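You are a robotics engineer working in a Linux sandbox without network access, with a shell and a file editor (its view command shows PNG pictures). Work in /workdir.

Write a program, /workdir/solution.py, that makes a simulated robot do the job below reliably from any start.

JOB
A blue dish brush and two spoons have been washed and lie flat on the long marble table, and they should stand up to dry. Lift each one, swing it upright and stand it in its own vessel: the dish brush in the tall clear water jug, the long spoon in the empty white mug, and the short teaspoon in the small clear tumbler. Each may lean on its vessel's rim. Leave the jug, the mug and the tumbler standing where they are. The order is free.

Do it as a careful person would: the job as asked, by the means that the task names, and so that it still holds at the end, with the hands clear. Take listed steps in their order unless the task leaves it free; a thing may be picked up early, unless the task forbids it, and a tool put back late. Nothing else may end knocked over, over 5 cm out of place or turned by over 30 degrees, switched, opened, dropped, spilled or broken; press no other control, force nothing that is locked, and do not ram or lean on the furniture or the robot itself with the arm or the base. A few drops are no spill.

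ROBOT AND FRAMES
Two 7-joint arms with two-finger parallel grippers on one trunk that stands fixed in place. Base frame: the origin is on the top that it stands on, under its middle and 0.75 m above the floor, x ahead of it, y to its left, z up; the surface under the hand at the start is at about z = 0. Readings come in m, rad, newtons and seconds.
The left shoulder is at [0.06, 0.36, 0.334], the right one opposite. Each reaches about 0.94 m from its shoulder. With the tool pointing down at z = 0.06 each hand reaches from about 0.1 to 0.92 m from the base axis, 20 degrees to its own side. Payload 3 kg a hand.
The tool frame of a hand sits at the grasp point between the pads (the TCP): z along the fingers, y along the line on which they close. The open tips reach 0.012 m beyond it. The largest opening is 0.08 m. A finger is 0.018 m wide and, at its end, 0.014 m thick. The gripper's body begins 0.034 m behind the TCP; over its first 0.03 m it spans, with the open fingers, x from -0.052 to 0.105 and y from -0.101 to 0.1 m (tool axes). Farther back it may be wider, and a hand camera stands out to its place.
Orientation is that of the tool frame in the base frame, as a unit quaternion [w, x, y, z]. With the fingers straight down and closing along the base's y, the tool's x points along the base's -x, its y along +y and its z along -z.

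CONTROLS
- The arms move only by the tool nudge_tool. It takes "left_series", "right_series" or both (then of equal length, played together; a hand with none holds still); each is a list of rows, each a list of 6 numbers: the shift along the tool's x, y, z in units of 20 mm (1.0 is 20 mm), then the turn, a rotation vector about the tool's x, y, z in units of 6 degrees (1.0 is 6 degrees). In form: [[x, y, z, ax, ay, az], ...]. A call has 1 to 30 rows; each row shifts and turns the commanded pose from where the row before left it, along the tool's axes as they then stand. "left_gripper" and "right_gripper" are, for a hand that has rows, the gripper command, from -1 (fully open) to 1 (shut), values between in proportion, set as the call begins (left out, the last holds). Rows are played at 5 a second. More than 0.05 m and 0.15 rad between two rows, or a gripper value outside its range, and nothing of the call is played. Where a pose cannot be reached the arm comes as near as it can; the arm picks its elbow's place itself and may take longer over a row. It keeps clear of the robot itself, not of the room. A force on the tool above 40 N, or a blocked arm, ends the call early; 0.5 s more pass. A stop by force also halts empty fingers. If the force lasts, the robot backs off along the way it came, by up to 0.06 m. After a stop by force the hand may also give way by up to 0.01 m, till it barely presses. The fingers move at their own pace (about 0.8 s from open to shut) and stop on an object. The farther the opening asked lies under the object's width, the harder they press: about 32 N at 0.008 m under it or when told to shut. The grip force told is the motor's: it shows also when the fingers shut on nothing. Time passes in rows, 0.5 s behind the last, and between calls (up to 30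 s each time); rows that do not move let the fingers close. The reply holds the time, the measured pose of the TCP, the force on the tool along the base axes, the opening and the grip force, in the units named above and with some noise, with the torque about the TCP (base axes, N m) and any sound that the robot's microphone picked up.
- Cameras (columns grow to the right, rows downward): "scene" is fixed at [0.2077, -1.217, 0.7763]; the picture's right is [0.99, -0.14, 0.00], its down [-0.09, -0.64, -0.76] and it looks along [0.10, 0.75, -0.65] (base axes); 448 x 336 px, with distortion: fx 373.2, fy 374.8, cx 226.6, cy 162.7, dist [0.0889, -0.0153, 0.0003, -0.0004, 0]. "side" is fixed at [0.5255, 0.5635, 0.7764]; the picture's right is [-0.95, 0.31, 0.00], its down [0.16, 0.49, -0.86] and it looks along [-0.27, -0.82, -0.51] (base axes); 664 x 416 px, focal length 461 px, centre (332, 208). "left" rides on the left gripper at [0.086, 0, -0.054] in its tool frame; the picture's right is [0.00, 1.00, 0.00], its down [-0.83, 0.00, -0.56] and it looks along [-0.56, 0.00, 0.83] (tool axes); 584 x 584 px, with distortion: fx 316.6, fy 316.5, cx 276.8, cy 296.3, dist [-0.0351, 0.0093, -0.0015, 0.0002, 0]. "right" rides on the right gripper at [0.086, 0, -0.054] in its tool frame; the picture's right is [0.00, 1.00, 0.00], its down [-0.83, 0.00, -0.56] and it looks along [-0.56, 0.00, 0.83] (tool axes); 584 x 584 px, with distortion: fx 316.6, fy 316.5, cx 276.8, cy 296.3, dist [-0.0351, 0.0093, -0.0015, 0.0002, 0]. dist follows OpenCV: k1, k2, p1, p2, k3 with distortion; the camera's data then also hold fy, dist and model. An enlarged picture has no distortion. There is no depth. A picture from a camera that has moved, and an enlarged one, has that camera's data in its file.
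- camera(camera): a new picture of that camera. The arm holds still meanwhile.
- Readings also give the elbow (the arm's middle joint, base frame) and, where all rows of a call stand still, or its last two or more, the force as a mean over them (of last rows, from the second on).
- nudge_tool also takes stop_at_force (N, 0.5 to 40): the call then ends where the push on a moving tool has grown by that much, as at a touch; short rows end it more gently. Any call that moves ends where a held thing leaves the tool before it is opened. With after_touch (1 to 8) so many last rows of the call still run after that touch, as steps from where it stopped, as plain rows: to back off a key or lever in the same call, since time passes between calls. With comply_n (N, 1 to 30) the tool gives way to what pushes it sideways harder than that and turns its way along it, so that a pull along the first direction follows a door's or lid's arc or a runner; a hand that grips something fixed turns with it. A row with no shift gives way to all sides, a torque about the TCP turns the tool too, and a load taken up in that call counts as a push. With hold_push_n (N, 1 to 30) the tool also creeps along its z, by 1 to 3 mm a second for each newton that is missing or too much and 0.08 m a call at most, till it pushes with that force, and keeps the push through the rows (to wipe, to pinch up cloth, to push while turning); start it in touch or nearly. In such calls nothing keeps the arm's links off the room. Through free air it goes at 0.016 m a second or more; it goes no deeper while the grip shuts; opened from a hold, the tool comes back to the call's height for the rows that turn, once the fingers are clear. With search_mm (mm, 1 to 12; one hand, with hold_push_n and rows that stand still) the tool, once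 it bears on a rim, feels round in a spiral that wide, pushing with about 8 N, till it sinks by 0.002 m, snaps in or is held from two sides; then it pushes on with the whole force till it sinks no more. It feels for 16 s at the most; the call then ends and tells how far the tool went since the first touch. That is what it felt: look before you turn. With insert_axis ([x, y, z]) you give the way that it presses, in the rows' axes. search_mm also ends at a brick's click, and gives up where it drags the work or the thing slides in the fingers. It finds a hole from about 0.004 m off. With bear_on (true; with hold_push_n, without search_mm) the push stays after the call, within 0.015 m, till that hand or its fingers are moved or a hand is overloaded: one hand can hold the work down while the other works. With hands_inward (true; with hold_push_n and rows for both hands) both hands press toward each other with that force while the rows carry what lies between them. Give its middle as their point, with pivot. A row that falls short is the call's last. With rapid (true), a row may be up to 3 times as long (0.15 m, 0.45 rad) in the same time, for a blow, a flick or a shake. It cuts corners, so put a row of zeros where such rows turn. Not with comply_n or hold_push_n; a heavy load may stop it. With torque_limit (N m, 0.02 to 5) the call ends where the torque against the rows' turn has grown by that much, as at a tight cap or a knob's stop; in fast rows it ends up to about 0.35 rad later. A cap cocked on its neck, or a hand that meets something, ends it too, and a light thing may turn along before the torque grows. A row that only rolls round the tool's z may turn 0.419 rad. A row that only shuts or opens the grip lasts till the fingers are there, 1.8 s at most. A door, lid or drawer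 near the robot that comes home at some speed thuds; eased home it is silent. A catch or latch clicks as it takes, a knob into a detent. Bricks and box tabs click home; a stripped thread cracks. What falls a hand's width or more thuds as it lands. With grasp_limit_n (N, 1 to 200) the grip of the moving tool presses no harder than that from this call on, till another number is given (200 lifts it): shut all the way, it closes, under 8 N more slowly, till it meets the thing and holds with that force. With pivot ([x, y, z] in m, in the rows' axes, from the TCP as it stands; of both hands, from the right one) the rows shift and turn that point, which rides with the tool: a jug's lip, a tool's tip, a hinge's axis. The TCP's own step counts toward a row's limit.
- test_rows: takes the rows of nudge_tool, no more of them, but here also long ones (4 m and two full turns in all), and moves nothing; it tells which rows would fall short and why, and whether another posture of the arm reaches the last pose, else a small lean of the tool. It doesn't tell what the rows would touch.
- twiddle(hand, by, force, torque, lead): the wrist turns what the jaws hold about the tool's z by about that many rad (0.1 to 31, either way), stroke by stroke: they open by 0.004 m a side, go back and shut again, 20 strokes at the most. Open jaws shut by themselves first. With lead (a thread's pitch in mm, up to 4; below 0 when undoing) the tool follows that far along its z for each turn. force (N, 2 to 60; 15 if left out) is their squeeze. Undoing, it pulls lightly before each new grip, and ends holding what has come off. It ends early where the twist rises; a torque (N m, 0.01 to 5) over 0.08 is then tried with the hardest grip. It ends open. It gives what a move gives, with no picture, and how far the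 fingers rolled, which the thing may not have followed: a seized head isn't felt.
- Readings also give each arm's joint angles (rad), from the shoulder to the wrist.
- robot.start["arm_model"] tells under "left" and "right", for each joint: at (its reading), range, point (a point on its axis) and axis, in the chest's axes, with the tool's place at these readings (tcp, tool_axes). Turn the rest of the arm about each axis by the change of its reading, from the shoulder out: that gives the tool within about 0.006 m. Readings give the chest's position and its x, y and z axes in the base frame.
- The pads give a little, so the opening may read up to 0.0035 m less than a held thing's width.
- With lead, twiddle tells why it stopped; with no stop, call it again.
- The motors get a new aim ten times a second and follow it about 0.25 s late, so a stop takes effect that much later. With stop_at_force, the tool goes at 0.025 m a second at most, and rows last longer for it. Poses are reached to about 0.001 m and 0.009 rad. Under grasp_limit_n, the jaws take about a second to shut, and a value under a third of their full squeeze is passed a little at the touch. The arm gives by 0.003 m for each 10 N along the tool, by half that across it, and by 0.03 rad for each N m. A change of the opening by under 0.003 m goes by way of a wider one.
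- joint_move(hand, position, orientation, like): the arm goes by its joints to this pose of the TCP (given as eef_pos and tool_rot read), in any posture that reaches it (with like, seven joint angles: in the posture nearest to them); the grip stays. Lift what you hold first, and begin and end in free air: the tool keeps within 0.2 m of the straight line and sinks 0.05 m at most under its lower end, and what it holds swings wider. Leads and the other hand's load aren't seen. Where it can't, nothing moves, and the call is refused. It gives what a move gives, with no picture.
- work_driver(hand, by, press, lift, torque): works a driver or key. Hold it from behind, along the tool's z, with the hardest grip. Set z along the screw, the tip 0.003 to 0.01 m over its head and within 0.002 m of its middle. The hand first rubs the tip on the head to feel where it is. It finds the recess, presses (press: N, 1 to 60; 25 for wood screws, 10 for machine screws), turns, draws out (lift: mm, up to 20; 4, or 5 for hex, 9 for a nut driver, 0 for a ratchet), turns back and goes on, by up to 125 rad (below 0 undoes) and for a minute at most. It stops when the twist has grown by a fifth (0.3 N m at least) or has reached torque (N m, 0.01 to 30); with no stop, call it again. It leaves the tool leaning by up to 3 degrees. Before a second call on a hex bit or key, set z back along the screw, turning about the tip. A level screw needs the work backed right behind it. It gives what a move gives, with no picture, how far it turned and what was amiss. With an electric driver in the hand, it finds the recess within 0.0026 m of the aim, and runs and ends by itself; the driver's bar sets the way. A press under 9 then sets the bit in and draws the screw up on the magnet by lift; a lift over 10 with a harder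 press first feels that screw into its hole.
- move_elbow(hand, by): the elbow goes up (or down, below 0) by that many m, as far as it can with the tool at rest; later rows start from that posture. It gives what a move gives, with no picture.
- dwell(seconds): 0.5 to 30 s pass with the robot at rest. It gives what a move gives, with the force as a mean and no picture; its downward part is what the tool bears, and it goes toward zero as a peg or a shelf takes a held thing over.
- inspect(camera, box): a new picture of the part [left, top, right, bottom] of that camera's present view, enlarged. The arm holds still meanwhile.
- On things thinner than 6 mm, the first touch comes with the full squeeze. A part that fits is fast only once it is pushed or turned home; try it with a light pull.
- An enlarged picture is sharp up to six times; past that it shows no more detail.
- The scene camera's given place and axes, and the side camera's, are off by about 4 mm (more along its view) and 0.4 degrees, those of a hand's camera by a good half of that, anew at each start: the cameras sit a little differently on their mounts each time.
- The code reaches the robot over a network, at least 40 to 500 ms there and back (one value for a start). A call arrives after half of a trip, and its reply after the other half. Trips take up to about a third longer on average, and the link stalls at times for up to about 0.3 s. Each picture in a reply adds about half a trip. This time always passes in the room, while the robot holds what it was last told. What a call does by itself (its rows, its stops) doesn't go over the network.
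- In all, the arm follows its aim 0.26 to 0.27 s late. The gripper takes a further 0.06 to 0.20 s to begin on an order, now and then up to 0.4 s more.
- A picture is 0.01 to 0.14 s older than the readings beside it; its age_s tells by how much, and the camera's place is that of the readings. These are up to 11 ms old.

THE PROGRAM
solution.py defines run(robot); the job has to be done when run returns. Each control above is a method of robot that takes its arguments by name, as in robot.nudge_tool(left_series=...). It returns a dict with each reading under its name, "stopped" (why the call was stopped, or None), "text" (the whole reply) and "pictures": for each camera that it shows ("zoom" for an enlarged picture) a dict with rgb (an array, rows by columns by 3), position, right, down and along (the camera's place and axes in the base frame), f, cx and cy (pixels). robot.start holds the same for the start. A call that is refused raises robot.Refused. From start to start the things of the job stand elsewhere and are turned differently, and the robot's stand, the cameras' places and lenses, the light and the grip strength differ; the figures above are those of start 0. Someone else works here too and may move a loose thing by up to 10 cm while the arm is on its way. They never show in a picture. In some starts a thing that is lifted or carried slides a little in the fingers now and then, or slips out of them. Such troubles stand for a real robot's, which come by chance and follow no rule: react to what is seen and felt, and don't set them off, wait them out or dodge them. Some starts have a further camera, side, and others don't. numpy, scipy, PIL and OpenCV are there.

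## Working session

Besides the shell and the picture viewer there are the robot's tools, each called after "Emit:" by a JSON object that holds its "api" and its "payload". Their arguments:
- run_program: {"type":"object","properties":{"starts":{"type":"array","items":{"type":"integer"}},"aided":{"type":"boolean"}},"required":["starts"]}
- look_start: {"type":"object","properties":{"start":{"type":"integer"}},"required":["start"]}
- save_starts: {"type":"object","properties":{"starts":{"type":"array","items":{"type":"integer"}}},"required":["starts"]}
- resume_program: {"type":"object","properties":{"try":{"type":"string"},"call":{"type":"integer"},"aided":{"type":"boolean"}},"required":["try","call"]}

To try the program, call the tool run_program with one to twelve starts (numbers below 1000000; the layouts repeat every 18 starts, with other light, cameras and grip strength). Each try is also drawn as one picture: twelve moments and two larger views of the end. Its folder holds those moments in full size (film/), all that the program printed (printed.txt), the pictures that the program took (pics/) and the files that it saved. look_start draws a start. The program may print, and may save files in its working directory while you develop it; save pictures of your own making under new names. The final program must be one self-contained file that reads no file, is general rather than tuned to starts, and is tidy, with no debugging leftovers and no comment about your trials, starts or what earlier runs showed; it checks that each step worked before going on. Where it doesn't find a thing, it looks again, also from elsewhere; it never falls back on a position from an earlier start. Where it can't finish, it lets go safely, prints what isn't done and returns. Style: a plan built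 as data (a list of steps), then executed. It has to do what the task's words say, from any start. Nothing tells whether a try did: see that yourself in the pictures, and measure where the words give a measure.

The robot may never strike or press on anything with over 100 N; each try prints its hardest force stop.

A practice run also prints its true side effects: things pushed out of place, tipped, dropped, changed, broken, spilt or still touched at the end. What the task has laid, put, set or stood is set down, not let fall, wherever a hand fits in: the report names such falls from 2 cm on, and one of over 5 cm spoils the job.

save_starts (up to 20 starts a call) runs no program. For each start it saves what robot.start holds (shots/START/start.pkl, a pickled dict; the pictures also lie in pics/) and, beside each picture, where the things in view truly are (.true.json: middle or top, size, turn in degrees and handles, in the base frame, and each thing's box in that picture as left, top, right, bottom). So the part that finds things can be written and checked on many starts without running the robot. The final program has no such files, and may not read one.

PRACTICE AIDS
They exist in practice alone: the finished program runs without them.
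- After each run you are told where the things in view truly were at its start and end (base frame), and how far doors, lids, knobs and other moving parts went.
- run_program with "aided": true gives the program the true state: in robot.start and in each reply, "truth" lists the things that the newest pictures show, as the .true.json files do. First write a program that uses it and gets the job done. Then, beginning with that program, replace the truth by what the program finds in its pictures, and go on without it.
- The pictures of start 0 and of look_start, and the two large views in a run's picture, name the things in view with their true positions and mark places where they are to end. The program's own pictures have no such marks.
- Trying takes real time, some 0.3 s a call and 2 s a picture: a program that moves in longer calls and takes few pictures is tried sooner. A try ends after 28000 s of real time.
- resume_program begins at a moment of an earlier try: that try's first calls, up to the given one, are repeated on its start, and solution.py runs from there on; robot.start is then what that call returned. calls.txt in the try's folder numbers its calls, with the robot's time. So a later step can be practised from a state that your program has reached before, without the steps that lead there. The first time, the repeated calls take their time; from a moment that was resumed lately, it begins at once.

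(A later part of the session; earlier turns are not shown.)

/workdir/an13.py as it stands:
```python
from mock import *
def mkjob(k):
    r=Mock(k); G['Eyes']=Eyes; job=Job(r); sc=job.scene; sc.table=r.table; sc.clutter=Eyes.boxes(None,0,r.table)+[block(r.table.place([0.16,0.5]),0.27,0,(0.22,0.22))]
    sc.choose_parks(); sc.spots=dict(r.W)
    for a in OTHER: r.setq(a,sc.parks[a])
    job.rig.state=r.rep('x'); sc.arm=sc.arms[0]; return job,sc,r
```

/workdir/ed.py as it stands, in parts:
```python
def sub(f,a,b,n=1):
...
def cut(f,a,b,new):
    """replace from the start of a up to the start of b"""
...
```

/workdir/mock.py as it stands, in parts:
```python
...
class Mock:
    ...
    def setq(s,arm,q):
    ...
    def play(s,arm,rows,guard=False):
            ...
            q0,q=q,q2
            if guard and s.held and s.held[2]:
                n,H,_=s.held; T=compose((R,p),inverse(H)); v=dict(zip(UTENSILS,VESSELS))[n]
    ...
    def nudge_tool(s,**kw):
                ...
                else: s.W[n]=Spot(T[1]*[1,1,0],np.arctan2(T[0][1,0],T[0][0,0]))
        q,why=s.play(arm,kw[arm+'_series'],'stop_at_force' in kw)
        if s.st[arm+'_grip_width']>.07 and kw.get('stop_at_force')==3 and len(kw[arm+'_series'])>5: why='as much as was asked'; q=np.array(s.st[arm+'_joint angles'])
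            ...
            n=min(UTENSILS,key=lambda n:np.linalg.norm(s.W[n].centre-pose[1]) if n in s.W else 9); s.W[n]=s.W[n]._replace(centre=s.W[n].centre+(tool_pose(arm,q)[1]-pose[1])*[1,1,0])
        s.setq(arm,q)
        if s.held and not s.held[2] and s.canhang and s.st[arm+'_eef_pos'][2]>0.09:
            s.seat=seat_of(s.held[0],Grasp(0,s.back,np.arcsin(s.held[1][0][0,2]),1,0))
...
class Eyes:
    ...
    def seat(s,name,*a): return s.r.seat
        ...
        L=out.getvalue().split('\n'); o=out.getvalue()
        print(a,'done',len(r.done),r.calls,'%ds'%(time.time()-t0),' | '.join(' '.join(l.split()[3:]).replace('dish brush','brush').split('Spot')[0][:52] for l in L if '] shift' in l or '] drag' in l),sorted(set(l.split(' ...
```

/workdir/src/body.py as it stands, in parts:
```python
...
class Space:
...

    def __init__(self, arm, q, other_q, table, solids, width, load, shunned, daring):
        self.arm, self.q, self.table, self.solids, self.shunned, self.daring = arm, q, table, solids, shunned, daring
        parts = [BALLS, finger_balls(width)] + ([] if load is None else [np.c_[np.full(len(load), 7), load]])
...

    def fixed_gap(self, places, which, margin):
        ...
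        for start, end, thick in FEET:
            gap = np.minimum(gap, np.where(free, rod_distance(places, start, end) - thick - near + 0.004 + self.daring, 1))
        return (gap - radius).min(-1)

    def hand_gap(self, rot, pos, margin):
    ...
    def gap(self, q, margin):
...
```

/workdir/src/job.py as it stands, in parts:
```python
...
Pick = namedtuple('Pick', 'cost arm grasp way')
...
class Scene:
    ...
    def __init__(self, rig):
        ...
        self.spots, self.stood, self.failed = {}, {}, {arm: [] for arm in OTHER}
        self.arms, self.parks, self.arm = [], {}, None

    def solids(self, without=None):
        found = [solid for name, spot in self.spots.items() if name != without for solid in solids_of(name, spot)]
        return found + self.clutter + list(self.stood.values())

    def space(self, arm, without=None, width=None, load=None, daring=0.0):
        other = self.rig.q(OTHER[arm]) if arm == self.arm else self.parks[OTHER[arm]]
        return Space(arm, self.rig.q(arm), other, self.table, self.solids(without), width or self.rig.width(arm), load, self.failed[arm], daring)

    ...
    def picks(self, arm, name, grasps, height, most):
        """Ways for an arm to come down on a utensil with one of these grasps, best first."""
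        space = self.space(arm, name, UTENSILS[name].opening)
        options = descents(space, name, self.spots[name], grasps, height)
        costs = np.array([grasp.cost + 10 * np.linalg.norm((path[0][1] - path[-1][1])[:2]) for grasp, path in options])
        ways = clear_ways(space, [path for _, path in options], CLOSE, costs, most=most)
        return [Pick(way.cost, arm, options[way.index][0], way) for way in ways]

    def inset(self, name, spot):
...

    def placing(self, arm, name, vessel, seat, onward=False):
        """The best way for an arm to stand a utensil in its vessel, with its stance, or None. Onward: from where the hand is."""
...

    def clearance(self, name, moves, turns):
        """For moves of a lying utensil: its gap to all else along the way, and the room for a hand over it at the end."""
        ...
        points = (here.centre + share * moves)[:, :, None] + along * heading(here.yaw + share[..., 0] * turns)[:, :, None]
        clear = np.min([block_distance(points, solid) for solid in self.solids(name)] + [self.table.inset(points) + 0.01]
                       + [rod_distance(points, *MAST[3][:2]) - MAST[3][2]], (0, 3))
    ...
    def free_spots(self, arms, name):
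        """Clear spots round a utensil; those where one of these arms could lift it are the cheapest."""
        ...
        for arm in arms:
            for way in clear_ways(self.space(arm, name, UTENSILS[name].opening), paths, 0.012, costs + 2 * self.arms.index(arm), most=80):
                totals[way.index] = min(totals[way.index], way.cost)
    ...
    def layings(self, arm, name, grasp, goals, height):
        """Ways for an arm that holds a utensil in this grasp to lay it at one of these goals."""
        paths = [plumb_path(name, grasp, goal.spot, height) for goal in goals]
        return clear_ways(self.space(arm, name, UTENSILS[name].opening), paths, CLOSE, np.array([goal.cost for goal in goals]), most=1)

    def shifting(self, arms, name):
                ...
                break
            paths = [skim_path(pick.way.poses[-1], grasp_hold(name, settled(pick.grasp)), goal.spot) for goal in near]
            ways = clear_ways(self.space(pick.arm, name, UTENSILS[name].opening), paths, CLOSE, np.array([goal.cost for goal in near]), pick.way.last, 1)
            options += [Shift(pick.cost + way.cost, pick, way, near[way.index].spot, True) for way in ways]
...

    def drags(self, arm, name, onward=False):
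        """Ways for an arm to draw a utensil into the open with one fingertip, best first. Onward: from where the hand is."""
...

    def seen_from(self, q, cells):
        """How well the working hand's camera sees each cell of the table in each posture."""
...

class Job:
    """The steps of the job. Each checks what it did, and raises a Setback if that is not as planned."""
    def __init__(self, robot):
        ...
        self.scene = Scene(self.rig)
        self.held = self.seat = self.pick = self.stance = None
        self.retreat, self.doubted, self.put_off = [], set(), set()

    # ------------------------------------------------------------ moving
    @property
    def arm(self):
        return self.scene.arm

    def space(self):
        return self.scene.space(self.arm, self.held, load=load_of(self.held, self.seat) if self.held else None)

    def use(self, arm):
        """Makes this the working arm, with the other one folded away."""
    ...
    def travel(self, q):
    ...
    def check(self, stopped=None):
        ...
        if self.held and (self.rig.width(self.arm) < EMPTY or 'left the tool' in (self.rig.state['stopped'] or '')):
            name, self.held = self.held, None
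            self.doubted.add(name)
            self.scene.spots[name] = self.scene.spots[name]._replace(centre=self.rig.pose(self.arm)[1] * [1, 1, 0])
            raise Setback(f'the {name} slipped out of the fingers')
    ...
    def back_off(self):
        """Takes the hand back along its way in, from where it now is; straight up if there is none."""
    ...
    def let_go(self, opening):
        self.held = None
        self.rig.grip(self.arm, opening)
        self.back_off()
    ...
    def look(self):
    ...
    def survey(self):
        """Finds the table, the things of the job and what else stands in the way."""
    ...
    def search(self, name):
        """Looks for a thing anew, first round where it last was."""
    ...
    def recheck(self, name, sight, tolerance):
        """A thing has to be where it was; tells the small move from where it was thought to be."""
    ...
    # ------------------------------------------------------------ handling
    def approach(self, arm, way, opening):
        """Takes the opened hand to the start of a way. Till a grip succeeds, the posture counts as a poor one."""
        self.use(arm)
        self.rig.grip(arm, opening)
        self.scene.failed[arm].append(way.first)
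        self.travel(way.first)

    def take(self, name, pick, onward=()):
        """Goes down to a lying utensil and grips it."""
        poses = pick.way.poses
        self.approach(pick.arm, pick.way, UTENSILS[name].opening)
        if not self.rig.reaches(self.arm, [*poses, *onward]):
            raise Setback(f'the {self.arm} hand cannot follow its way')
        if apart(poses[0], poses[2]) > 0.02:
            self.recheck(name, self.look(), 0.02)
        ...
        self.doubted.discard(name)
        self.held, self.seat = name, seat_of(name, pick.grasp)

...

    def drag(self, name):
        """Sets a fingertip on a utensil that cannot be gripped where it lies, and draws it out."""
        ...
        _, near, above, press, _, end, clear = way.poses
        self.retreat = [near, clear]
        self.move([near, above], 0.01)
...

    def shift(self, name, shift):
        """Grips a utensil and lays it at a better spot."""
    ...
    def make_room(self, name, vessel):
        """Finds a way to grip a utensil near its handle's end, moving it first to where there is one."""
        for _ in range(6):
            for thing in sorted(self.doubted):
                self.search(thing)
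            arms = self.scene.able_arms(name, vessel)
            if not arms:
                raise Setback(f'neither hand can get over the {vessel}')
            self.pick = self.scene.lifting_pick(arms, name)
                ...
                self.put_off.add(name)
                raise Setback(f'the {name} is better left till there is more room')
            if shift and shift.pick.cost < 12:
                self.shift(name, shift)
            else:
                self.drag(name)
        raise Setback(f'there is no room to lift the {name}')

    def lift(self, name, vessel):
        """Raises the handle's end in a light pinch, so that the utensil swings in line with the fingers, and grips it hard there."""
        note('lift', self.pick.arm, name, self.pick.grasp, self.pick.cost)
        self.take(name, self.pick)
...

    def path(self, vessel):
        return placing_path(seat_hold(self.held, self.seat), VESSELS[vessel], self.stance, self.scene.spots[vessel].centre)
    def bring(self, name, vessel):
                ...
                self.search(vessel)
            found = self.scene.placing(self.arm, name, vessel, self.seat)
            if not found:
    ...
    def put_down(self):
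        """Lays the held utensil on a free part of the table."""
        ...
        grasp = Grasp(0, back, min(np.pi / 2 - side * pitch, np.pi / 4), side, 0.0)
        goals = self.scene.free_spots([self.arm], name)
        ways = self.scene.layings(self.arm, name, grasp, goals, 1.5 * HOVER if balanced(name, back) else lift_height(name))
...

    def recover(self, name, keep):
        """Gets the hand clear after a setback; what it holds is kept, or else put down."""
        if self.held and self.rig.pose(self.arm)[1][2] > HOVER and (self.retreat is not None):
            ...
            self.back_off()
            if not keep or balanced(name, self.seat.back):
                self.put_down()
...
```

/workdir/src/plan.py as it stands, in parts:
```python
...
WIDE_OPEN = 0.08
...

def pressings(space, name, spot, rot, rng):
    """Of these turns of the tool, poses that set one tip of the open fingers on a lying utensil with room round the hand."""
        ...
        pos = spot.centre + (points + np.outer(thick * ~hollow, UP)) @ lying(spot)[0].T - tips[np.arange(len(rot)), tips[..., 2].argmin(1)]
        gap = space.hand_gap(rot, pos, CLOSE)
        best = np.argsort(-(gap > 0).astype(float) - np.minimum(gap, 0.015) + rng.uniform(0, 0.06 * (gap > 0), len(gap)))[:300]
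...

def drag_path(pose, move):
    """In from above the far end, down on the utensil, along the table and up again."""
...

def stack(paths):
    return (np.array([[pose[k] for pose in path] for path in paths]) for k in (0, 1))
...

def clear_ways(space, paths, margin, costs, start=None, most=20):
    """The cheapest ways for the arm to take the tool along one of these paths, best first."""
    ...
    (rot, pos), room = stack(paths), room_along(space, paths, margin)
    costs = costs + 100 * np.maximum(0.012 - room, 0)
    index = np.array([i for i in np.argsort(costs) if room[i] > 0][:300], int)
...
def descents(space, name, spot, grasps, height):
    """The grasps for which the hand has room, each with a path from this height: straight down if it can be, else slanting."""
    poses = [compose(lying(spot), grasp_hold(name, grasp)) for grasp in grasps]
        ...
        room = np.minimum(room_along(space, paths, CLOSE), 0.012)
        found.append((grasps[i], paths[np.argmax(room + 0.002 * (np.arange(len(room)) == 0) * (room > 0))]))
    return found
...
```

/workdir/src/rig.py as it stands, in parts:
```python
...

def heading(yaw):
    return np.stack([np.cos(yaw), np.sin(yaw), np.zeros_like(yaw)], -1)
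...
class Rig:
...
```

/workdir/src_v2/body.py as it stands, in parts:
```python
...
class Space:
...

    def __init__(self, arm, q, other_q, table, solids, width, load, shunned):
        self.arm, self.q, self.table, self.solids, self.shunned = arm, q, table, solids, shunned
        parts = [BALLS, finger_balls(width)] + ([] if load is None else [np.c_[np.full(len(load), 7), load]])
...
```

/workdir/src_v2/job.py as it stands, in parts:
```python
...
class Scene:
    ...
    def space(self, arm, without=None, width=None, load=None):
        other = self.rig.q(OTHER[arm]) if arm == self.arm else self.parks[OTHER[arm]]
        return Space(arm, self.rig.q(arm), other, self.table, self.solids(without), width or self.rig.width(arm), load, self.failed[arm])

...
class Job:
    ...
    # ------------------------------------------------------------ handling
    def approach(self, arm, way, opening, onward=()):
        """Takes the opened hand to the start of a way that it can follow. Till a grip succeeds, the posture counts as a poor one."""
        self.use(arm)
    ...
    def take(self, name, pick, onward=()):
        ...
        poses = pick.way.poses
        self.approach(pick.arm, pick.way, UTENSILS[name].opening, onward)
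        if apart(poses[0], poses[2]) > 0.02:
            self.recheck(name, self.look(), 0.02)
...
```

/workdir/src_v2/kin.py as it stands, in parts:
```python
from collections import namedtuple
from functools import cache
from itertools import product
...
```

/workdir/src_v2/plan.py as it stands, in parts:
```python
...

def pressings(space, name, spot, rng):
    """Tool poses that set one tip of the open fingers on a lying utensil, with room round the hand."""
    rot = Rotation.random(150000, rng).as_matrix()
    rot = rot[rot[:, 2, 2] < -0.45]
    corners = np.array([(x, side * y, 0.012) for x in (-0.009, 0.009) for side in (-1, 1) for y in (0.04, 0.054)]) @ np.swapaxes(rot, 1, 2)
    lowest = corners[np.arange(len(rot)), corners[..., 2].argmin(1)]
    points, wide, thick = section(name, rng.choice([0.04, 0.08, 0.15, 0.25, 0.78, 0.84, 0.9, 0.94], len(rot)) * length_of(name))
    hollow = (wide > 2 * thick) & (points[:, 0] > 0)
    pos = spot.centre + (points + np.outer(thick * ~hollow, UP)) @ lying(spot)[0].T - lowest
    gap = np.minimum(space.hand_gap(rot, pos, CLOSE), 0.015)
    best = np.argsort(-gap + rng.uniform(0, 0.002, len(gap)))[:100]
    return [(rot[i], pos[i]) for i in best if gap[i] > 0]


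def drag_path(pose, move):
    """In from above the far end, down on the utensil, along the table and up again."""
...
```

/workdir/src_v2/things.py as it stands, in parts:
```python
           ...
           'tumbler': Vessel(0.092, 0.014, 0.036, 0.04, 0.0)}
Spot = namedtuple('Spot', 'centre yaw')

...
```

```bash
cd /workdir; cat > an29.py <<'E'
from an13 import *
job,sc,r=mkjob(2); name='teaspoon'
for n,v in (('spoon','mug'),('dish brush','water jug')): del sc.spots[n]; sc.stood[n]=stood_solid(n,VESSELS[v],sc.spots[v].centre)
arm='left'; rng=np.random.default_rng(0); space=sc.space(arm,name,0.08,daring=0.003); M=0.003
rot=Rotation.random(150000,rng).as_matrix()
for it in range(4):
    poses=pressings(space,name,sc.spots[name],rot,rng)
    rot,pos=stack([[p] for p in poses]); rot,pos=rot[:,0],pos[:,0]
    q=postures(arm,rot,pos,ROLLS).reshape(len(rot),-1,7)
    i,j=np.nonzero(slack(q)>0.14); Q=q[i,j]; g=np.concatenate([space.gap(Q[a:a+500],M) for a in range(0,len(Q),500)]); best=np.full(len(rot),-1.); np.maximum.at(best,i,g)
    print(len(poses),(best>0).sum(),np.sort(best)[::-1][[0,5,20]])
    top=np.argsort(-best)[:20]
    print(rot[top[:4],:,2],rot[top[:4],2])
    rot=Rotation.from_rotvec(rng.normal(0,0.12,(4000,3))).as_matrix()@rot[np.resize(top,4000)]
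E
sed -i 's/gap = space.hand_gap(rot, pos, CLOSE)$/gap = space.hand_gap(rot, pos, CLOSE \/ 2)/' src/plan.py; python3 an29.py; python3 -c "
from tl import *
t=truth(2); print(t['water jug'])"
```

```text
300 1 [ 0.002 -0.007 -0.037]
[[-0.057 -0.833 -0.55 ]
 [ 0.114 -0.859 -0.499]
 [-0.002 -0.84  -0.542]
 [ 0.118 -0.843 -0.525]] [[-0.585 -0.596 -0.55 ]
 [-0.553 -0.667 -0.499]
 [-0.617 -0.57  -0.542]
 [-0.572 -0.63  -0.525]]
300 8 [ 0.005  0.002 -0.008]
[[ 0.087 -0.842 -0.532]
 [ 0.081 -0.845 -0.528]
 [ 0.069 -0.828 -0.557]
 [ 0.111 -0.84  -0.532]] [[-0.462 -0.709 -0.532]
 [-0.549 -0.647 -0.528]
 [-0.558 -0.615 -0.557]
 [-0.402 -0.746 -0.532]]
300 27 [0.006 0.004 0.001]
[[ 0.077 -0.845 -0.529]
 [ 0.071 -0.832 -0.55 ]
 [-0.052 -0.844 -0.533]
 [ 0.072 -0.856 -0.512]] [[-0.501 -0.685 -0.529]
 [-0.508 -0.664 -0.55 ]
 [-0.565 -0.63  -0.533]
 [-0.51  -0.691 -0.512]]
300 28 [0.007 0.004 0.001]
[[ 0.067 -0.838 -0.541]
 [ 0.046 -0.852 -0.522]
 [ 0.05  -0.838 -0.543]
 [ 0.088 -0.827 -0.555]] [[-0.525 -0.658 -0.541]
 [-0.534 -0.665 -0.522]
 [-0.569 -0.617 -0.543]
 [-0.481 -0.679 -0.555]]
{'name': 'water jug', 'centre': [-0.296, 0.542, 0.105], 'size': [0.175, 0.119, 0.21], 'yaw': 179.0, 'tilt': 0, 'foot_top_z': [0.0, 0.21], 'handles': [[-0.377, 0.543, 0.134]]}
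```

```bash
cd /workdir; python3 - <<'E'
from ed import *
import re
# back to plain margins for the fingertip
sub('body.py',", shunned, daring):",", shunned):"); sub('body.py',"self.shunned, self.daring = arm, q, table, solids, shunned, daring","self.shunned = arm, q, table, solids, shunned")
sub('body.py',"- near + 0.004 + self.daring, 1))","- near + 0.004, 1))")
cut('plan.py',"def pressings(","def drag_path",'''def pressings(space, name, spot, rng):
    """Tool poses that set one tip of the open fingers on a lying utensil, with room round the hand."""
    rot = Rotation.random(150000, rng).as_matrix()
    rot = rot[rot[:, 2, 2] < -0.45]
    corners = np.array([(x, side * y, 0.012) for x in (-0.009, 0.009) for side in (-1, 1) for y in (0.04, 0.054)]) @ np.swapaxes(rot, 1, 2)
    lowest = corners[np.arange(len(rot)), corners[..., 2].argmin(1)]
    points, wide, thick = section(name, rng.choice([0.06, 0.1, 0.16, 0.25, 0.78, 0.84], len(rot)) * length_of(name))
    hollow = (wide > 2 * thick) & (points[:, 0] > 0)
    pos = spot.centre + (points + np.outer(thick * ~hollow, UP)) @ lying(spot)[0].T - lowest
    gap = np.minimum(space.hand_gap(rot, pos, CLOSE), 0.015)
    best = np.argsort(-gap + rng.uniform(0, 0.002, len(gap)))[:100]
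    return [(rot[i], pos[i]) for i in best if gap[i] > 0.003]


''')
sub('plan.py',"def stack(paths):",'''def rake_path(hold, spot, move, turn):
    """Sets the head of the held brush down behind the middle of a utensil that lies at this spot, and draws it along."""
    yaw = np.arctan2(-move[1], -move[0]) + turn
    head = spot.centre + 0.005 * heading(spot.yaw) - 0.045 * unit(move)
    pose = compose(lying(Spot(head - 0.099 * heading(yaw), yaw)), hold)
    far = move + 0.02 * unit(move)
    return [shifted(pose, by) for by in (HOVER * UP, 0.002 * UP, far / 2 + 0.002 * UP, far + 0.002 * UP, 0.9 * far + HOVER * UP)]


def stack(paths):''')
sub('things.py',"Spot = namedtuple","HOMES = {'teaspoon': 'tumbler', 'spoon': 'mug', 'dish brush': 'water jug'}\nRAKE = 'dish brush'\nSpot = namedtuple")
sub('rig.py','''def heading(yaw):''','''class NoRoom(Setback):
    """A step has to wait till other things are out of the way."""


def heading(yaw):''')
sub('job.py',"    def space(self, arm, without=None, width=None, load=None, daring=0.0):","    def space(self, arm, without=(), width=None, load=None):")
sub('job.py',"load, self.failed[arm], daring)","load, self.failed[arm])")
sub('job.py',"def solids(self, without=None):","def solids(self, without):")
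sub('job.py',"if name != without for","if name not in without for")
s=open('src/job.py').read()
s=re.sub(r"self\.space\((arm|pick\.arm), name,",r"self.space(\1, [name],",s).replace("self.solids(name)","self.solids([name])").replace("self.scene.space(self.arm, self.held,","self.scene.space(self.arm, [self.held],")
open('src/job.py','w').write(s)
cut('job.py',"    def drags(self, arm","    def seen_from",'''    def pulls(self, name):
        """Straight moves that take a utensil into the open without touching other things, with their costs."""
        moves = np.vstack([ring(0.08, 16), ring(0.12, 16)])
        clear, room = self.clearance(name, moves, np.zeros(len(moves)))
        costs = 40 * (np.clip(0.08 - clear[-1], 0, 1) + np.clip(0.08 - room, 0, 1)) + 10 * np.linalg.norm(moves, axis=1)
        return [(moves[i], costs[i]) for i in np.argsort(costs) if clear[:, i].min() > min(clear[0, i] - 0.003, 0.022) and room[i] > -0.01]

    def dragging(self, name):
        """An arm and a way for it to draw a utensil into the open with one fingertip, or None."""
        options, pulls = [], self.pulls(name)[:6]
        for arm in self.arms:
            space = self.space(arm, [name], WIDE_OPEN)
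            drags = [(drag_path(pose, move), cost) for pose in pressings(space, name, self.spots[name], self.rig.rng) for move, cost in pulls]
            options += [(way, arm) for way in clear_ways(space, drags, CLOSE)]
        return min(options, key=lambda option: option[0].cost, default=None)

    def raking(self, name):
        """A pick on the brush and a way to draw a utensil into the open with its head, or None."""
        if name == RAKE or RAKE not in self.spots:
            return None
        spot, options = self.spots[name], []
        grasps = [grasp for grasp in shifting_grasps(RAKE) if balanced(RAKE, grasp.back) and not grasp.skew]
        others = copy(self)
        others.spots = {thing: place for thing, place in self.spots.items() if thing != RAKE}
        pulls = [(move, cost + 4 * (unit(move) @ heading(spot.yaw)) ** 2) for move, cost in others.pulls(name) if abs(unit(move) @ heading(spot.yaw)) < 0.7]
        for arm in self.arms:
            for pick in {pick.grasp: pick for pick in self.picks(arm, RAKE, grasps, HOVER, 40)[::-1]}.values():
                space = self.space(arm, [name, RAKE], UTENSILS[RAKE].opening, load_of(RAKE, seat_of(RAKE, pick.grasp)))
                rakes = [(rake_path(grasp_hold(RAKE, pick.grasp), spot, move, turn), pick.cost + cost + 3 * abs(turn))
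                         for move, cost in pulls for turn in (0, -0.35, 0.35, -0.7, 0.7)]
                options += [(way, pick) for way in clear_ways(space, rakes, CLOSE, most=1)]
        return min(options, key=lambda option: option[0].cost, default=None)

''')
cut('job.py',"    def drag(self, name):","        self.retreat = [near, clear]",'''    def drag(self, name, way, arm):
        """Sets a fingertip on a utensil that cannot be gripped where it lies, and draws it out."""
        note('drag', arm, name, way.cost, way.poses[3][1], way.poses[3][0][2], way.poses[-2][1] - way.poses[3][1])
        self.approach(arm, way, WIDE_OPEN)
        change = self.recheck(name, self.look(), 0.015)
        _, near, above, press, _, end, clear = (compose(change, pose) for pose in way.poses)
''')
sub('job.py',"    def approach(self, arm, way, opening):\n        \"\"\"Takes the opened hand to the start of a way. Till","    def approach(self, arm, way, opening, onward=()):\n        \"\"\"Takes the opened hand to the start of a way that it can follow. Till")
sub('job.py',"        self.travel(way.first)\n\n    def take(","        self.follow_up(way, onward)\n\n    def take(")
sub('job.py',"    def approach(self",'''    def follow_up(self, way, onward=()):
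        self.scene.failed[self.arm].append(way.first)
        self.travel(way.first)
        if not self.rig.reaches(self.arm, [*way.poses, *onward]):
            raise Setback(f'the {self.arm} hand cannot follow its way')

    def approach(self''')
sub('job.py',"        self.scene.failed[arm].append(way.first)\n        self.follow_up","        self.follow_up")
sub('job.py',"""        self.approach(pick.arm, pick.way, UTENSILS[name].opening)
        if not self.rig.reaches(self.arm, [*poses, *onward]):
            raise Setback(f'the {self.arm} hand cannot follow its way')
""","""        self.approach(pick.arm, pick.way, UTENSILS[name].opening, onward)
""")
sub('job.py',"    def shift(self, name, shift):",'''    def rake(self, name, way, pick):
        """Draws a utensil that no finger can get at into the open with the head of the brush."""
        note('rake', pick.arm, name, pick.grasp, way.cost, way.poses[1][1], way.poses[-2][1] - way.poses[1][1])
        self.take(RAKE, pick)
        self.back_off()
        self.follow_up(way)
        self.recheck(name, self.look(), 0.015)
        spot, self.retreat = self.scene.spots[name], way.poses[:1]
        self.scene.spots[name] = spot._replace(centre=spot.centre + 0.8 * (way.poses[-2][1] - way.poses[1][1]))
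        self.doubted.add(name)
        self.rig.slide(self.arm, way.poses[1:2], 0.005, stop_at_force=4)
        self.move([shifted(self.rig.aim[self.arm], way.poses[-2][1] - way.poses[1][1]), way.poses[-1]], 0.006, stop_at_force=8)
        self.retreat = []
        self.put_down()

    def shift(self, name, shift):''')
sub('job.py',"""            if shift and shift.pick.cost < 12:
                self.shift(name, shift)
            else:
                self.drag(name)
""","""            if shift and shift.pick.cost < 12:
                self.shift(name, shift)
            elif drag := self.scene.dragging(name):
                self.drag(name, *drag)
            elif rake := self.scene.raking(name):
                self.rake(name, *rake)
            else:
                break
""")
sub('job.py',"raise Setback(f'there is no room to lift","raise NoRoom(f'there is no room to lift")
sub('job.py',"raise Setback(f'the {name} is better","raise NoRoom(f'the {name} is better")
sub('job.py',"raise Setback(f'neither hand","raise NoRoom(f'neither hand")
sub('kin.py',"from functools","from copy import copy\nfrom functools")
# clear_ways takes (path, cost) options
cut('plan.py',"def clear_ways(","    costs = costs + 100",'''def clear_ways(space, options, margin, start=None, most=20):
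    """The cheapest ways for the arm to take the tool along one of these paths, each given with its cost; best first."""
    if not options:
        return []
    paths, costs = [option[0] for option in options], np.array([option[1] for option in options])
    (rot, pos), room = stack(paths), room_along(space, paths, margin)
''')
sub('job.py',"""        options = descents(space, name, self.spots[name], grasps, height)
        costs = np.array([grasp.cost + 10 * np.linalg.norm((path[0][1] - path[-1][1])[:2]) for grasp, path in options])
        ways = clear_ways(space, [path for _, path in options], CLOSE, costs, most=most)
        return [Pick(way.cost, arm, options[way.index][0], way) for way in ways]
""","""        options = descents(space, name, self.spots[name], grasps, height)
        return [Pick(way.cost, arm, options[way.index][2], way) for way in clear_ways(space, options, CLOSE, most=most)]
""")
sub('plan.py',"        found.append((grasps[i], paths[np.argmax(room + 0.002 * (np.arange(len(room)) == 0) * (room > 0))]))","        best = np.argmax(room + 0.002 * (np.arange(len(room)) == 0) * (room > 0))\n        found.append((paths[best], grasps[i].cost + 0.5 * (best > 0), grasps[i]))")
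sub('plan.py',"The grasps for which the hand has room, each with a path from this height: straight down if it can be, else slanting.","Paths from this height to the grasps for which the hand has room, straight down if they can be, each with its cost and grasp.")
cut('job.py',"    def placing(self","    def clearance",'''    def placing(self, arm, name, seat, onward=False):
        """The best way for an arm to stand a utensil in its vessel, with its stance, or None. Onward: from where the hand is."""
        vessel, centre, space = VESSELS[HOMES[name]], self.spots[HOMES[name]].centre, self.space(arm, [name], UTENSILS[name].opening)
        options = [(placing_path(seat_hold(name, seat), vessel, stance, centre), cost, stance) for stance, cost in stances(name, vessel, centre, self.table.bounds)]
        if onward:
            aim = self.rig.aim[arm]
            options = [([aim, *path[1:]], cost + 30 * apart(aim, path[0]), stance) for path, cost, stance in options if apart(aim, path[0]) < 0.04]
        ways = clear_ways(space, options, CLOSE / (1 + onward), space.q if onward else None)
        return (ways[0], options[ways[0].index][2]) if ways else None

    def able_arms(self, name):
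        return [arm for arm in self.arms if self.placing(arm, name, hanging(name, lifting_grasps(name)[0]))]

''')
sub('job.py',"self.scene.able_arms(name, vessel)","self.scene.able_arms(name)"); sub('job.py',"self.scene.placing(self.arm, name, vessel, ","self.scene.placing(self.arm, name, ",0)
sub('job.py',"self.scene.free_spots([self.arm], name)","self.scene.free_spots(self.scene.able_arms(name), name)")
sub('job.py',"UTENSILS[name].opening), paths, 0.012, costs + 2 * self.arms.index(arm), most=80):","UTENSILS[name].opening), list(zip(paths, costs + 2 * self.arms.index(arm))), 0.012, most=80):")
sub('job.py',"""        paths = [plumb_path(name, grasp, goal.spot, height) for goal in goals]
        return clear_ways(self.space(arm, [name], UTENSILS[name].opening), paths, CLOSE, np.array([goal.cost for goal in goals]), most=1)""",
"""        options = [(plumb_path(name, grasp, goal.spot, height), goal.cost) for goal in goals]
        return clear_ways(self.space(arm, [name], UTENSILS[name].opening), options, CLOSE, most=1)""")
sub('job.py',"""            paths = [skim_path(pick.way.poses[-1], grasp_hold(name, settled(pick.grasp)), goal.spot) for goal in near]
            ways = clear_ways(self.space(pick.arm, [name], UTENSILS[name].opening), paths, CLOSE, np.array([goal.cost for goal in near]), pick.way.last, 1)""",
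"""            skims = [(skim_path(pick.way.poses[-1], grasp_hold(name, settled(pick.grasp)), goal.spot), goal.cost) for goal in near]
            ways = clear_ways(self.space(pick.arm, [name], UTENSILS[name].opening), skims, CLOSE, pick.way.last, 1)""")
sub('job.py',"    def recover(self, name, keep):\n        \"\"\"Gets the hand clear after a setback; what it holds is kept, or else put down.\"\"\"","    def recover(self, keep):\n        \"\"\"Gets the hand clear after a setback; what it holds is kept if it is this thing, or else put down.\"\"\"")
sub('job.py',"if not keep or balanced(name, self.seat.back):","if self.held != keep or balanced(self.held, self.seat.back):")
sub('job.py',"""                self.doubted.add(name)
            self.let_go(max(self.rig.width(self.arm), UTENSILS[name].opening))""","""                self.doubted.add(self.held)
            self.let_go(max(self.rig.width(self.arm), min(self.rig.width(self.arm) + 0.024, UTENSILS[RAKE].opening)))""")
open('src/main.py','w').write('''PLAN = [(name, vessel, (Job.make_room, Job.lift, Job.bring, Job.lower, Job.release)) for name, vessel in HOMES.items()]


def attempt(step, *arguments):
    """Tells what went wrong in a step, if anything did."""
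    try:
        step(*arguments)
    except Setback as setback:
        note('SETBACK', setback)
        return setback
    return None


def run(robot):
    job = Job(spy(robot))
    job.survey()
    tries, waiting = dict.fromkeys(HOMES, 10), set()
    while pending := [task for task in PLAN if task[0] not in job.scene.stood and tries[task[0]]]:
        if all(task[0] in waiting for task in pending):
            waiting.clear()
        name, vessel, steps = next(task for task in pending if task[0] not in waiting)
        LOG['task'] = name
        tries[name] -= 1
        setback = next(filter(None, (note('--', step.__name__, name) or attempt(step, job, name, vessel) for step in steps[2 * bool(job.held):])), None)
        if not setback:
            waiting.clear()
            continue
        any(not attempt(job.recover, name if tries[name] % 2 else None) for _ in range(3))
        if not job.held and (isinstance(setback, NoRoom) or tries[name] % 4 == 0):
            waiting.add(name)
    for name in HOMES:
        if name not in job.scene.stood:
            print('NOT DONE', name)
''')
s=open('mock.py').read()
s=s.replace("        s.setq(arm,q)\n        if s.held and not","        if kw.get('stop_at_force')==8 and s.held and s.held[0]==RAKE and np.linalg.norm((tool_pose(arm,q)[1]-pose[1])[:2])>.03 and abs(pose[1][2]-tool_pose(arm,q)[1][2])<.07 and pose[1][2]<.04:\n            n=min(['spoon','teaspoon'],key=lambda n:np.linalg.norm(s.W[n].centre-pose[1]) if n in s.W else 9); s.W[n]=s.W[n]._replace(centre=s.W[n].centre+0.85*(tool_pose(arm,q)[1]-pose[1])*[1,1,0])\n        s.setq(arm,q)\n        if s.held and not").replace("or '] drag' in l","or '] drag' in l or '] rake' in l")
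open('mock.py','w').write(s)
E
(timeout 400 python3 mock.py -v 2 > /tmp/m1.txt 2>&1 & timeout 400 python3 mock.py -v 1 > /tmp/m0.txt 2>&1;  wait); grep -v '\] --' /tmp/m0.txt /tmp/m1.txt -h| grep -v -E 'width|place|floor' | cut -c1-200 | head -40
```

```text
[0 11s] SETBACK there is no room to lift the teaspoon
[0 20s] shift left spoon (0.12, 0.076, -0.0, -1.0, 0.0) skim Spot(centre=array([ 0.125, -0.131,  0.   ]), yaw=np.float64(3.717551306747922)) 7.5582
[0 23s] lift right spoon (0.0, 0.036, 0.785, 1.0, 0.0) 1.5898
[0 36s] SETBACK there is no room to lift the teaspoon
[0 43s] shift right dish brush (0.37, 0.099, -0.175, -1.0, 0.0) skim Spot(centre=array([ 0.181, -0.628,  0.   ]), yaw=np.float64(-2.4609142453120048)) 9.1387
[0 46s] lift right dish brush (0.0, 0.025, 0.785, 1.0, 0.0) 2.9505
[0 58s] SETBACK there is no room to lift the teaspoon
[0 66s] SETBACK there is no room to lift the teaspoon
[0 73s] SETBACK there is no room to lift the teaspoon
[0 78s] SETBACK there is no room to lift the teaspoon
[0 85s] SETBACK there is no room to lift the teaspoon
[0 91s] SETBACK there is no room to lift the teaspoon
[0 96s] SETBACK there is no room to lift the teaspoon
[0 101s] SETBACK there is no room to lift the teaspoon
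NOT DONE teaspoon
1 done 2 {'j': 64, 'c': 26, 'n': 64} 101s  [] 
[0 12s] rake right teaspoon (0.62, 0.099, 0.349, -1.0, 0.0) 12.9497 [-0.162  0.355  0.016] [-0.038 -0.092  0.   ]
[0 31s] drag right teaspoon 5.4979 [-0.044  0.207  0.033] [ 0.69   0.275 -0.67 ] [-0.031 -0.074  0.   ]
[0 31s] touch 0.004
[0 41s] drag left teaspoon 5.9254 [-0.034  0.218  0.039] [-0.591 -0.408 -0.696] [-0.031 -0.074  0.   ]
[0 44s] touch 0.004
[0 57s] shift left teaspoon (2.945, 0.056, 0.576, 1.0, -0.419) HIGH Spot(centre=array([-0.03 ,  0.516,  0.   ]), yaw=np.float64(-0.8028514559173918)) 22.3452
[0 73s] lift left teaspoon (0.0, 0.028, 0.785, 1.0, 0.0) 0.9853
[0 89s] shift left spoon (2.73, 0.011, -0.175, 1.0, 0.209) skim Spot(centre=array([-0.001,  0.193,  0.   ]), yaw=np.float64(0.40142572795869585)) 19.133
[0 90s] SETBACK the spoon is not where it was
[0 94s] SETBACK the spoon is better left till there is more room
[0 104s] SETBACK the dish brush is better left till there is more room
[0 108s] shift left spoon (1.7, 0.091, -0.349, 1.0, 0.209) HIGH Spot(centre=array([0.052, 0.144, 0.   ]), yaw=np.float64(-0.03490658503988653)) 30.4491
[0 119s] shift left spoon (1.73, 0.011, -0.175, 1.0, 0.0) skim Spot(centre=array([-0.017,  0.184,  0.   ]), yaw=np.float64(0.40142572795869597)) 11.9692
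[0 121s] lift left spoon (0.0, 0.036, 0.785, 1.0, 0.0) 2.1852
[0 131s] shift left dish brush (2.45, 0.119, 0.175, -1.0, 0.419) HIGH Spot(centre=array([-0.089,  0.512,  0.   ]), yaw=np.float64(4.258603374866164)) 26.2521
[0 143s] lift left dish brush (0.0, 0.025, 0.785, 1.0, 0.0) 3.1281
2 done 3 {'j': 209, 'c': 55, 'n': 119} 145s  [] 
```

```bash
cd /workdir; cat > an29.py <<'E'
from an13 import *
job,sc,r=mkjob(1); name='teaspoon'
for n,v in (('spoon','mug'),): del sc.spots[n]; sc.stood[n]=stood_solid(n,VESSELS[v],sc.spots[v].centre)
spot=sc.spots[name]; P=sc.pulls(name); print([(m[:2].round(2).tolist(),round(c,1)) for m,c in P])
grasps=[g for g in shifting_grasps(RAKE) if 0.25<g.back/0.248<.65 and not g.skew]
for arm in sc.arms:
    picks={p.grasp:p for p in sc.picks(arm,RAKE,grasps,HOVER,60)[::-1]}; print(arm,[(round(g.back,3),round(np.degrees(g.tilt)),g.side) for g in picks])
    for g in grasps:
        space=sc.space(arm,[name,RAKE],0.046,load_of(RAKE,seat_of(RAKE,g)))
        R=[(rake_path(grasp_hold(RAKE,g),spot,m,t),c+3*abs(t),m,t) for m,c in P if abs(unit(m)@heading(spot.yaw))<.75 for t in (0,-.35,.35,-.7,.7,-1.05,1.05)]
        room=room_along(space,[x[0] for x in R],CLOSE); w=clear_ways(space,R,CLOSE,most=3)
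        if w: print('   ',round(g.back,3),round(np.degrees(g.tilt)),g.side,g in picks,room.max().round(3),[(round(x.cost,1),R[x.index][2][:2].round(2).tolist(),R[x.index][3]) for x in w[:2]])
E
python3 an29.py | sed 's/np.float64//g' | cut -c1-700
```

```text
[([0.0, 0.12], (1.2)), ([0.05, 0.11], (1.2)), ([0.0, 0.08], (1.8)), ([0.03, 0.07], (2.1)), ([0.08, 0.08], (2.2)), ([-0.05, 0.11], (2.9)), ([0.06, 0.06], (2.9)), ([-0.03, 0.07], (3.0)), ([0.11, 0.05], (3.6)), ([0.07, 0.03], (4.0)), ([-0.06, 0.06], (4.7))]
right [((0.074), -10, -1), ((0.139), 0, -1), ((0.119), 0, -1), ((0.139), 10, 1), ((0.139), 0, 1), ((0.139), 10, -1), ((0.099), 0, 1), ((0.119), 0, 1), ((0.139), -10, -1), ((0.099), 0, -1), ((0.119), -10, -1), ((0.099), -10, -1)]
    0.074 45 1 False 0.016 [((5.6), [0.03, 0.07], -0.35), ((6.7), [0.0, 0.08], -0.7)]
    0.074 10 -1 False 0.007 [((9.7), [0.0, 0.08], -1.05)]
    0.099 10 -1 False 0.004 [((10.7), [-0.03, 0.07], -1.05)]
left []
    0.074 0 -1 False 0.003 [((6.2), [0.0, 0.08], -0.7), ((8.3), [-0.03, 0.07], -1.05)]
    0.074 33 1 False 0.001 [((6.8), [0.0, 0.08], -0.7)]
    0.074 45 1 False 0.016 [((4.7), [0.03, 0.07], -0.35), ((6.1), [0.0, 0.08], -0.7)]
    0.074 10 -1 False 0.007 [((4.0), [0.05, 0.11], -0.35), ((4.9), [0.03, 0.07], -0.35)]
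    0.074 20 -1 False 0.02 [((3.9), [0.05, 0.11], -0.35), ((4.7), [0.03, 0.07], -0.35)]
    0.099 10 -1 False 0.004 [((8.4), [-0.03, 0.07], -1.05)]
    0.099 20 -1 False 0.003 [((6.1), [0.0, 0.08], -0.7)]
```

```bash
cd /workdir; python3 - <<'E'
from ed import *
cut('plan.py',"def rake_path(","def stack(",'''def rake_path(hold, spot, move, turn, slope, roll):
    """Lowers the head of the held brush behind the middle of a utensil that lies at this spot, and draws it along."""
    rot = turned(UP, np.arctan2(-move[1], -move[0]) + turn) @ turned([0, 1, 0], slope) @ turned([1, 0, 0], roll)
    head, wide, thick = section(RAKE, 0.9 * length_of(RAKE))
    place = spot.centre + 0.005 * heading(spot.yaw) - 0.042 * unit(move) + (wide * np.linalg.norm(rot[2, :2]) + thick * abs(rot[2, 2])) * UP
    pose, far = compose((rot, place - rot @ head), hold), move + 0.02 * unit(move)
    return [shifted(pose, by) for by in (far / 2 + HOVER * UP, HOVER * UP, 0, far / 2, far, 0.9 * far + HOVER * UP)]


''')
cut('job.py',"    def raking(self, name):","    def seen_from",'''    def raking(self, name, seat):
        """A way for the working arm to draw a utensil into the open with the head of the brush that it holds, or None."""
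        spot, hold = self.spots[name], seat_hold(RAKE, seat)
        pulls = [(move, cost + 4 * (unit(move) @ heading(spot.yaw)) ** 2) for move, cost in self.pulls(name) if abs(unit(move) @ heading(spot.yaw)) < 0.7]
        rakes = [(rake_path(hold, spot, move, *np.radians([turn, slope, roll])), cost + abs(turn) / 25 + (65 - slope) / 15 + abs(roll) / 60)
                 for (move, cost), turn, slope, roll in product(pulls[:8], (0, -25, 25, -50, 50), (65, 55, 45), (0, -40, 40, -90, 90, 180))]
        return next(iter(clear_ways(self.space(self.arm, [name, RAKE], load=load_of(RAKE, seat)), rakes, 2 * CLOSE)), None)

''')
sub('job.py',"        moves = np.vstack([ring(0.08, 16), ring(0.12, 16)])\n","        moves = np.vstack([ring(far, 16) for far in (0.08, 0.12, 0.16)])\n")
sub('job.py',"np.clip(0.08 - room, 0, 1)) + 10","np.clip(0.1 - room, 0, 1)) + 10")
sub('job.py',"for solid in self.solids([name])] + [self.table.inset","for solid in self.solids([name, self.held])] + [self.table.inset")
sub('job.py',"self.arms, self.parks, self.arm = [], {}, None","self.arms, self.parks, self.arm, self.held = [], {}, None, None")
s=open('src/job.py').read(); i=s.index('class Job:')
s=s[:i]+s[i:].replace("self.held = self.seat = self.pick","self.seat = self.pick").replace("    @property\n    def arm(self):\n        return self.scene.arm\n","    @property\n    def arm(self):\n        return self.scene.arm\n\n    @property\n    def held(self):\n        return self.scene.held\n").replace("name, self.held = self.held, None","name, self.scene.held = self.held, None").replace("        self.held = None\n","        self.scene.held = None\n").replace("self.held, self.seat = name,","self.scene.held, self.seat = name,")
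open('src/job.py','w').write(s)
cut('job.py',"    def rake(self, name, way, pick):","    def shift(self","")
sub('job.py',"""            elif rake := self.scene.raking(name):
                self.rake(name, *rake)
            else:
                break
""","""            else:
                self.stuck.add(name)
                break
""")
sub('job.py',"        for _ in range(6):\n            for thing in sorted(self.doubted):","        self.stuck.discard(name)\n        for _ in range(6):\n            for thing in sorted(self.doubted):")
sub('job.py',"self.retreat, self.doubted, self.put_off = [], set(), set()","self.retreat, self.doubted, self.put_off, self.stuck = [], set(), set(), set()")
sub('job.py',"    def path(self, vessel):",'''    def rake(self, *_):
        """With the head of the held brush, draws out whatever lies where no finger gets at it."""
        for name in sorted(self.stuck - {RAKE}):
            for _ in range(4):
                way = self.scene.raking(name, self.seat)
                if not way:
                    break
                note('rake', self.arm, name, way.cost, way.poses[2][1], way.poses[2][0][2], way.poses[-2][1] - way.poses[2][1])
                self.follow_up(way)
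                self.recheck(name, self.look(), 0.015)
                self.doubted.add(name)
                self.retreat = None
                self.move(way.poses[1:], 0.007, stop_at_force=6)
                self.retreat = []
                self.search(name)
                if self.scene.clearance(name, np.zeros((1, 3)), np.zeros(1))[1][0] > 0.03:
                    break
            self.stuck.discard(name)

    def path(self, vessel):''')
sub('main.py',"PLAN = [(name, vessel, (Job.make_room, Job.lift, Job.bring, Job.lower, Job.release)) for name, vessel in HOMES.items()]",
"""PLAN = [('teaspoon', 'tumbler', (Job.make_room, Job.lift, Job.bring, Job.lower, Job.release)),
        ('spoon', 'mug', (Job.make_room, Job.lift, Job.bring, Job.lower, Job.release)),
        ('dish brush', 'water jug', (Job.make_room, Job.lift, Job.rake, Job.bring, Job.lower, Job.release))]""")
s=open('mock.py').read()
i=s.index("        if kw.get('stop_at_force')==8 and s.held and s.held[0]==RAKE"); j=s.index("        s.setq(arm,q)\n        if s.held and not")
s=s[:i]+"""        if kw.get('stop_at_force')==6:
            n=min(['spoon','teaspoon'],key=lambda n:np.linalg.norm(s.W[n].centre-pose[1]) if n in s.W else 9); s.raked=getattr(s,'raked',None) or (n,s.W[n].centre.copy(),pose[1].copy()); d=(tool_pose(arm,q)[1]-s.raked[2])*[1,1,0]
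            s.W[n]=s.W[n]._replace(centre=s.raked[1]+2.1*d)
        else: s.raked=None
"""+s[j:]
s=s.replace("if guard and s.held and s.held[2]:","if guard==3 and s.held and s.held[2]:").replace("'stop_at_force' in kw)","kw.get('stop_at_force'))")
open('mock.py','w').write(s)
E
(timeout 400 python3 mock.py -v 2 > /tmp/m1.txt 2>&1 & timeout 400 python3 mock.py -v 1 > /tmp/m0.txt 2>&1;  wait); grep -v '\] --' /tmp/m0.txt /tmp/m1.txt -h| grep -v -E 'width|place|floor' | cut -c1-200 | head -40
```

```text
[0 9s] SETBACK there is no room to lift the teaspoon
[0 18s] shift left spoon (0.12, 0.076, -0.0, -1.0, 0.0) skim Spot(centre=array([ 0.125, -0.131,  0.   ]), yaw=np.float64(3.717551306747922)) 7.5582
[0 21s] lift right spoon (0.0, 0.036, 0.785, 1.0, 0.0) 1.5898
[0 33s] SETBACK there is no room to lift the teaspoon
[0 40s] shift right dish brush (0.37, 0.099, -0.175, -1.0, 0.0) skim Spot(centre=array([ 0.181, -0.628,  0.   ]), yaw=np.float64(-2.4609142453120048)) 9.1387
[0 43s] lift right dish brush (0.0, 0.025, 0.785, 1.0, 0.0) 2.9505
[0 44s] rake right teaspoon 7.0772 [ 0.112 -0.185  0.17 ] [ 0.656  0.    -0.755] [0.   0.14 0.  ]
[0 58s] shift left teaspoon (2.045, 0.028, 0.785, 1.0, 0.0) skim Spot(centre=array([ 0.134, -0.159,  0.   ]), yaw=np.float64(-2.6354471705114375)) 9.5078
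[0 61s] lift right teaspoon (0.0, 0.028, 0.785, 1.0, 0.0) 2.9948
1 done 3 {'j': 97, 'c': 39, 'n': 85} 64s  [] 
[0 11s] SETBACK there is no room to lift the teaspoon
[0 20s] shift left spoon (0.77, 0.057, -0.175, -1.0, 0.0) skim Spot(centre=array([0.014, 0.138, 0.   ]), yaw=np.float64(-0.03490658503988653)) 17.6412
[0 35s] lift left spoon (0.0, 0.036, 0.785, 1.0, 0.0) 3.2146
[0 48s] SETBACK there is no room to lift the teaspoon
[0 58s] SETBACK the dish brush is better left till there is more room
[0 66s] SETBACK there is no room to lift the teaspoon
[0 74s] shift left dish brush (0.945, 0.099, 0.576, 1.0, 0.0) HIGH Spot(centre=array([-0.119,  0.525,  0.   ]), yaw=np.float64(4.258603374866164)) 27.4545
[0 92s] SETBACK there is no clear way for the left arm
[0 114s] SETBACK there is no room to lift the teaspoon
[0 120s] shift left dish brush (1.645, 0.074, 0.785, 1.0, 0.0) skim Spot(centre=array([-0.154,  0.505,  0.   ]), yaw=np.float64(-2.024581932313423)) 6.5733
[0 122s] lift left dish brush (0.0, 0.025, 0.785, 1.0, 0.0) 1.0978
[0 124s] rake left teaspoon 6.5816 [-0.144  0.295  0.17 ] [ 0.656  0.    -0.755] [-0.127 -0.127  0.   ]
[0 134s] lift right teaspoon (2.2, 0.028, 0.681, 1.0, -0.209) 4.5773
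2 done 3 {'j': 119, 'c': 40, 'n': 89} 139s  [] 
```

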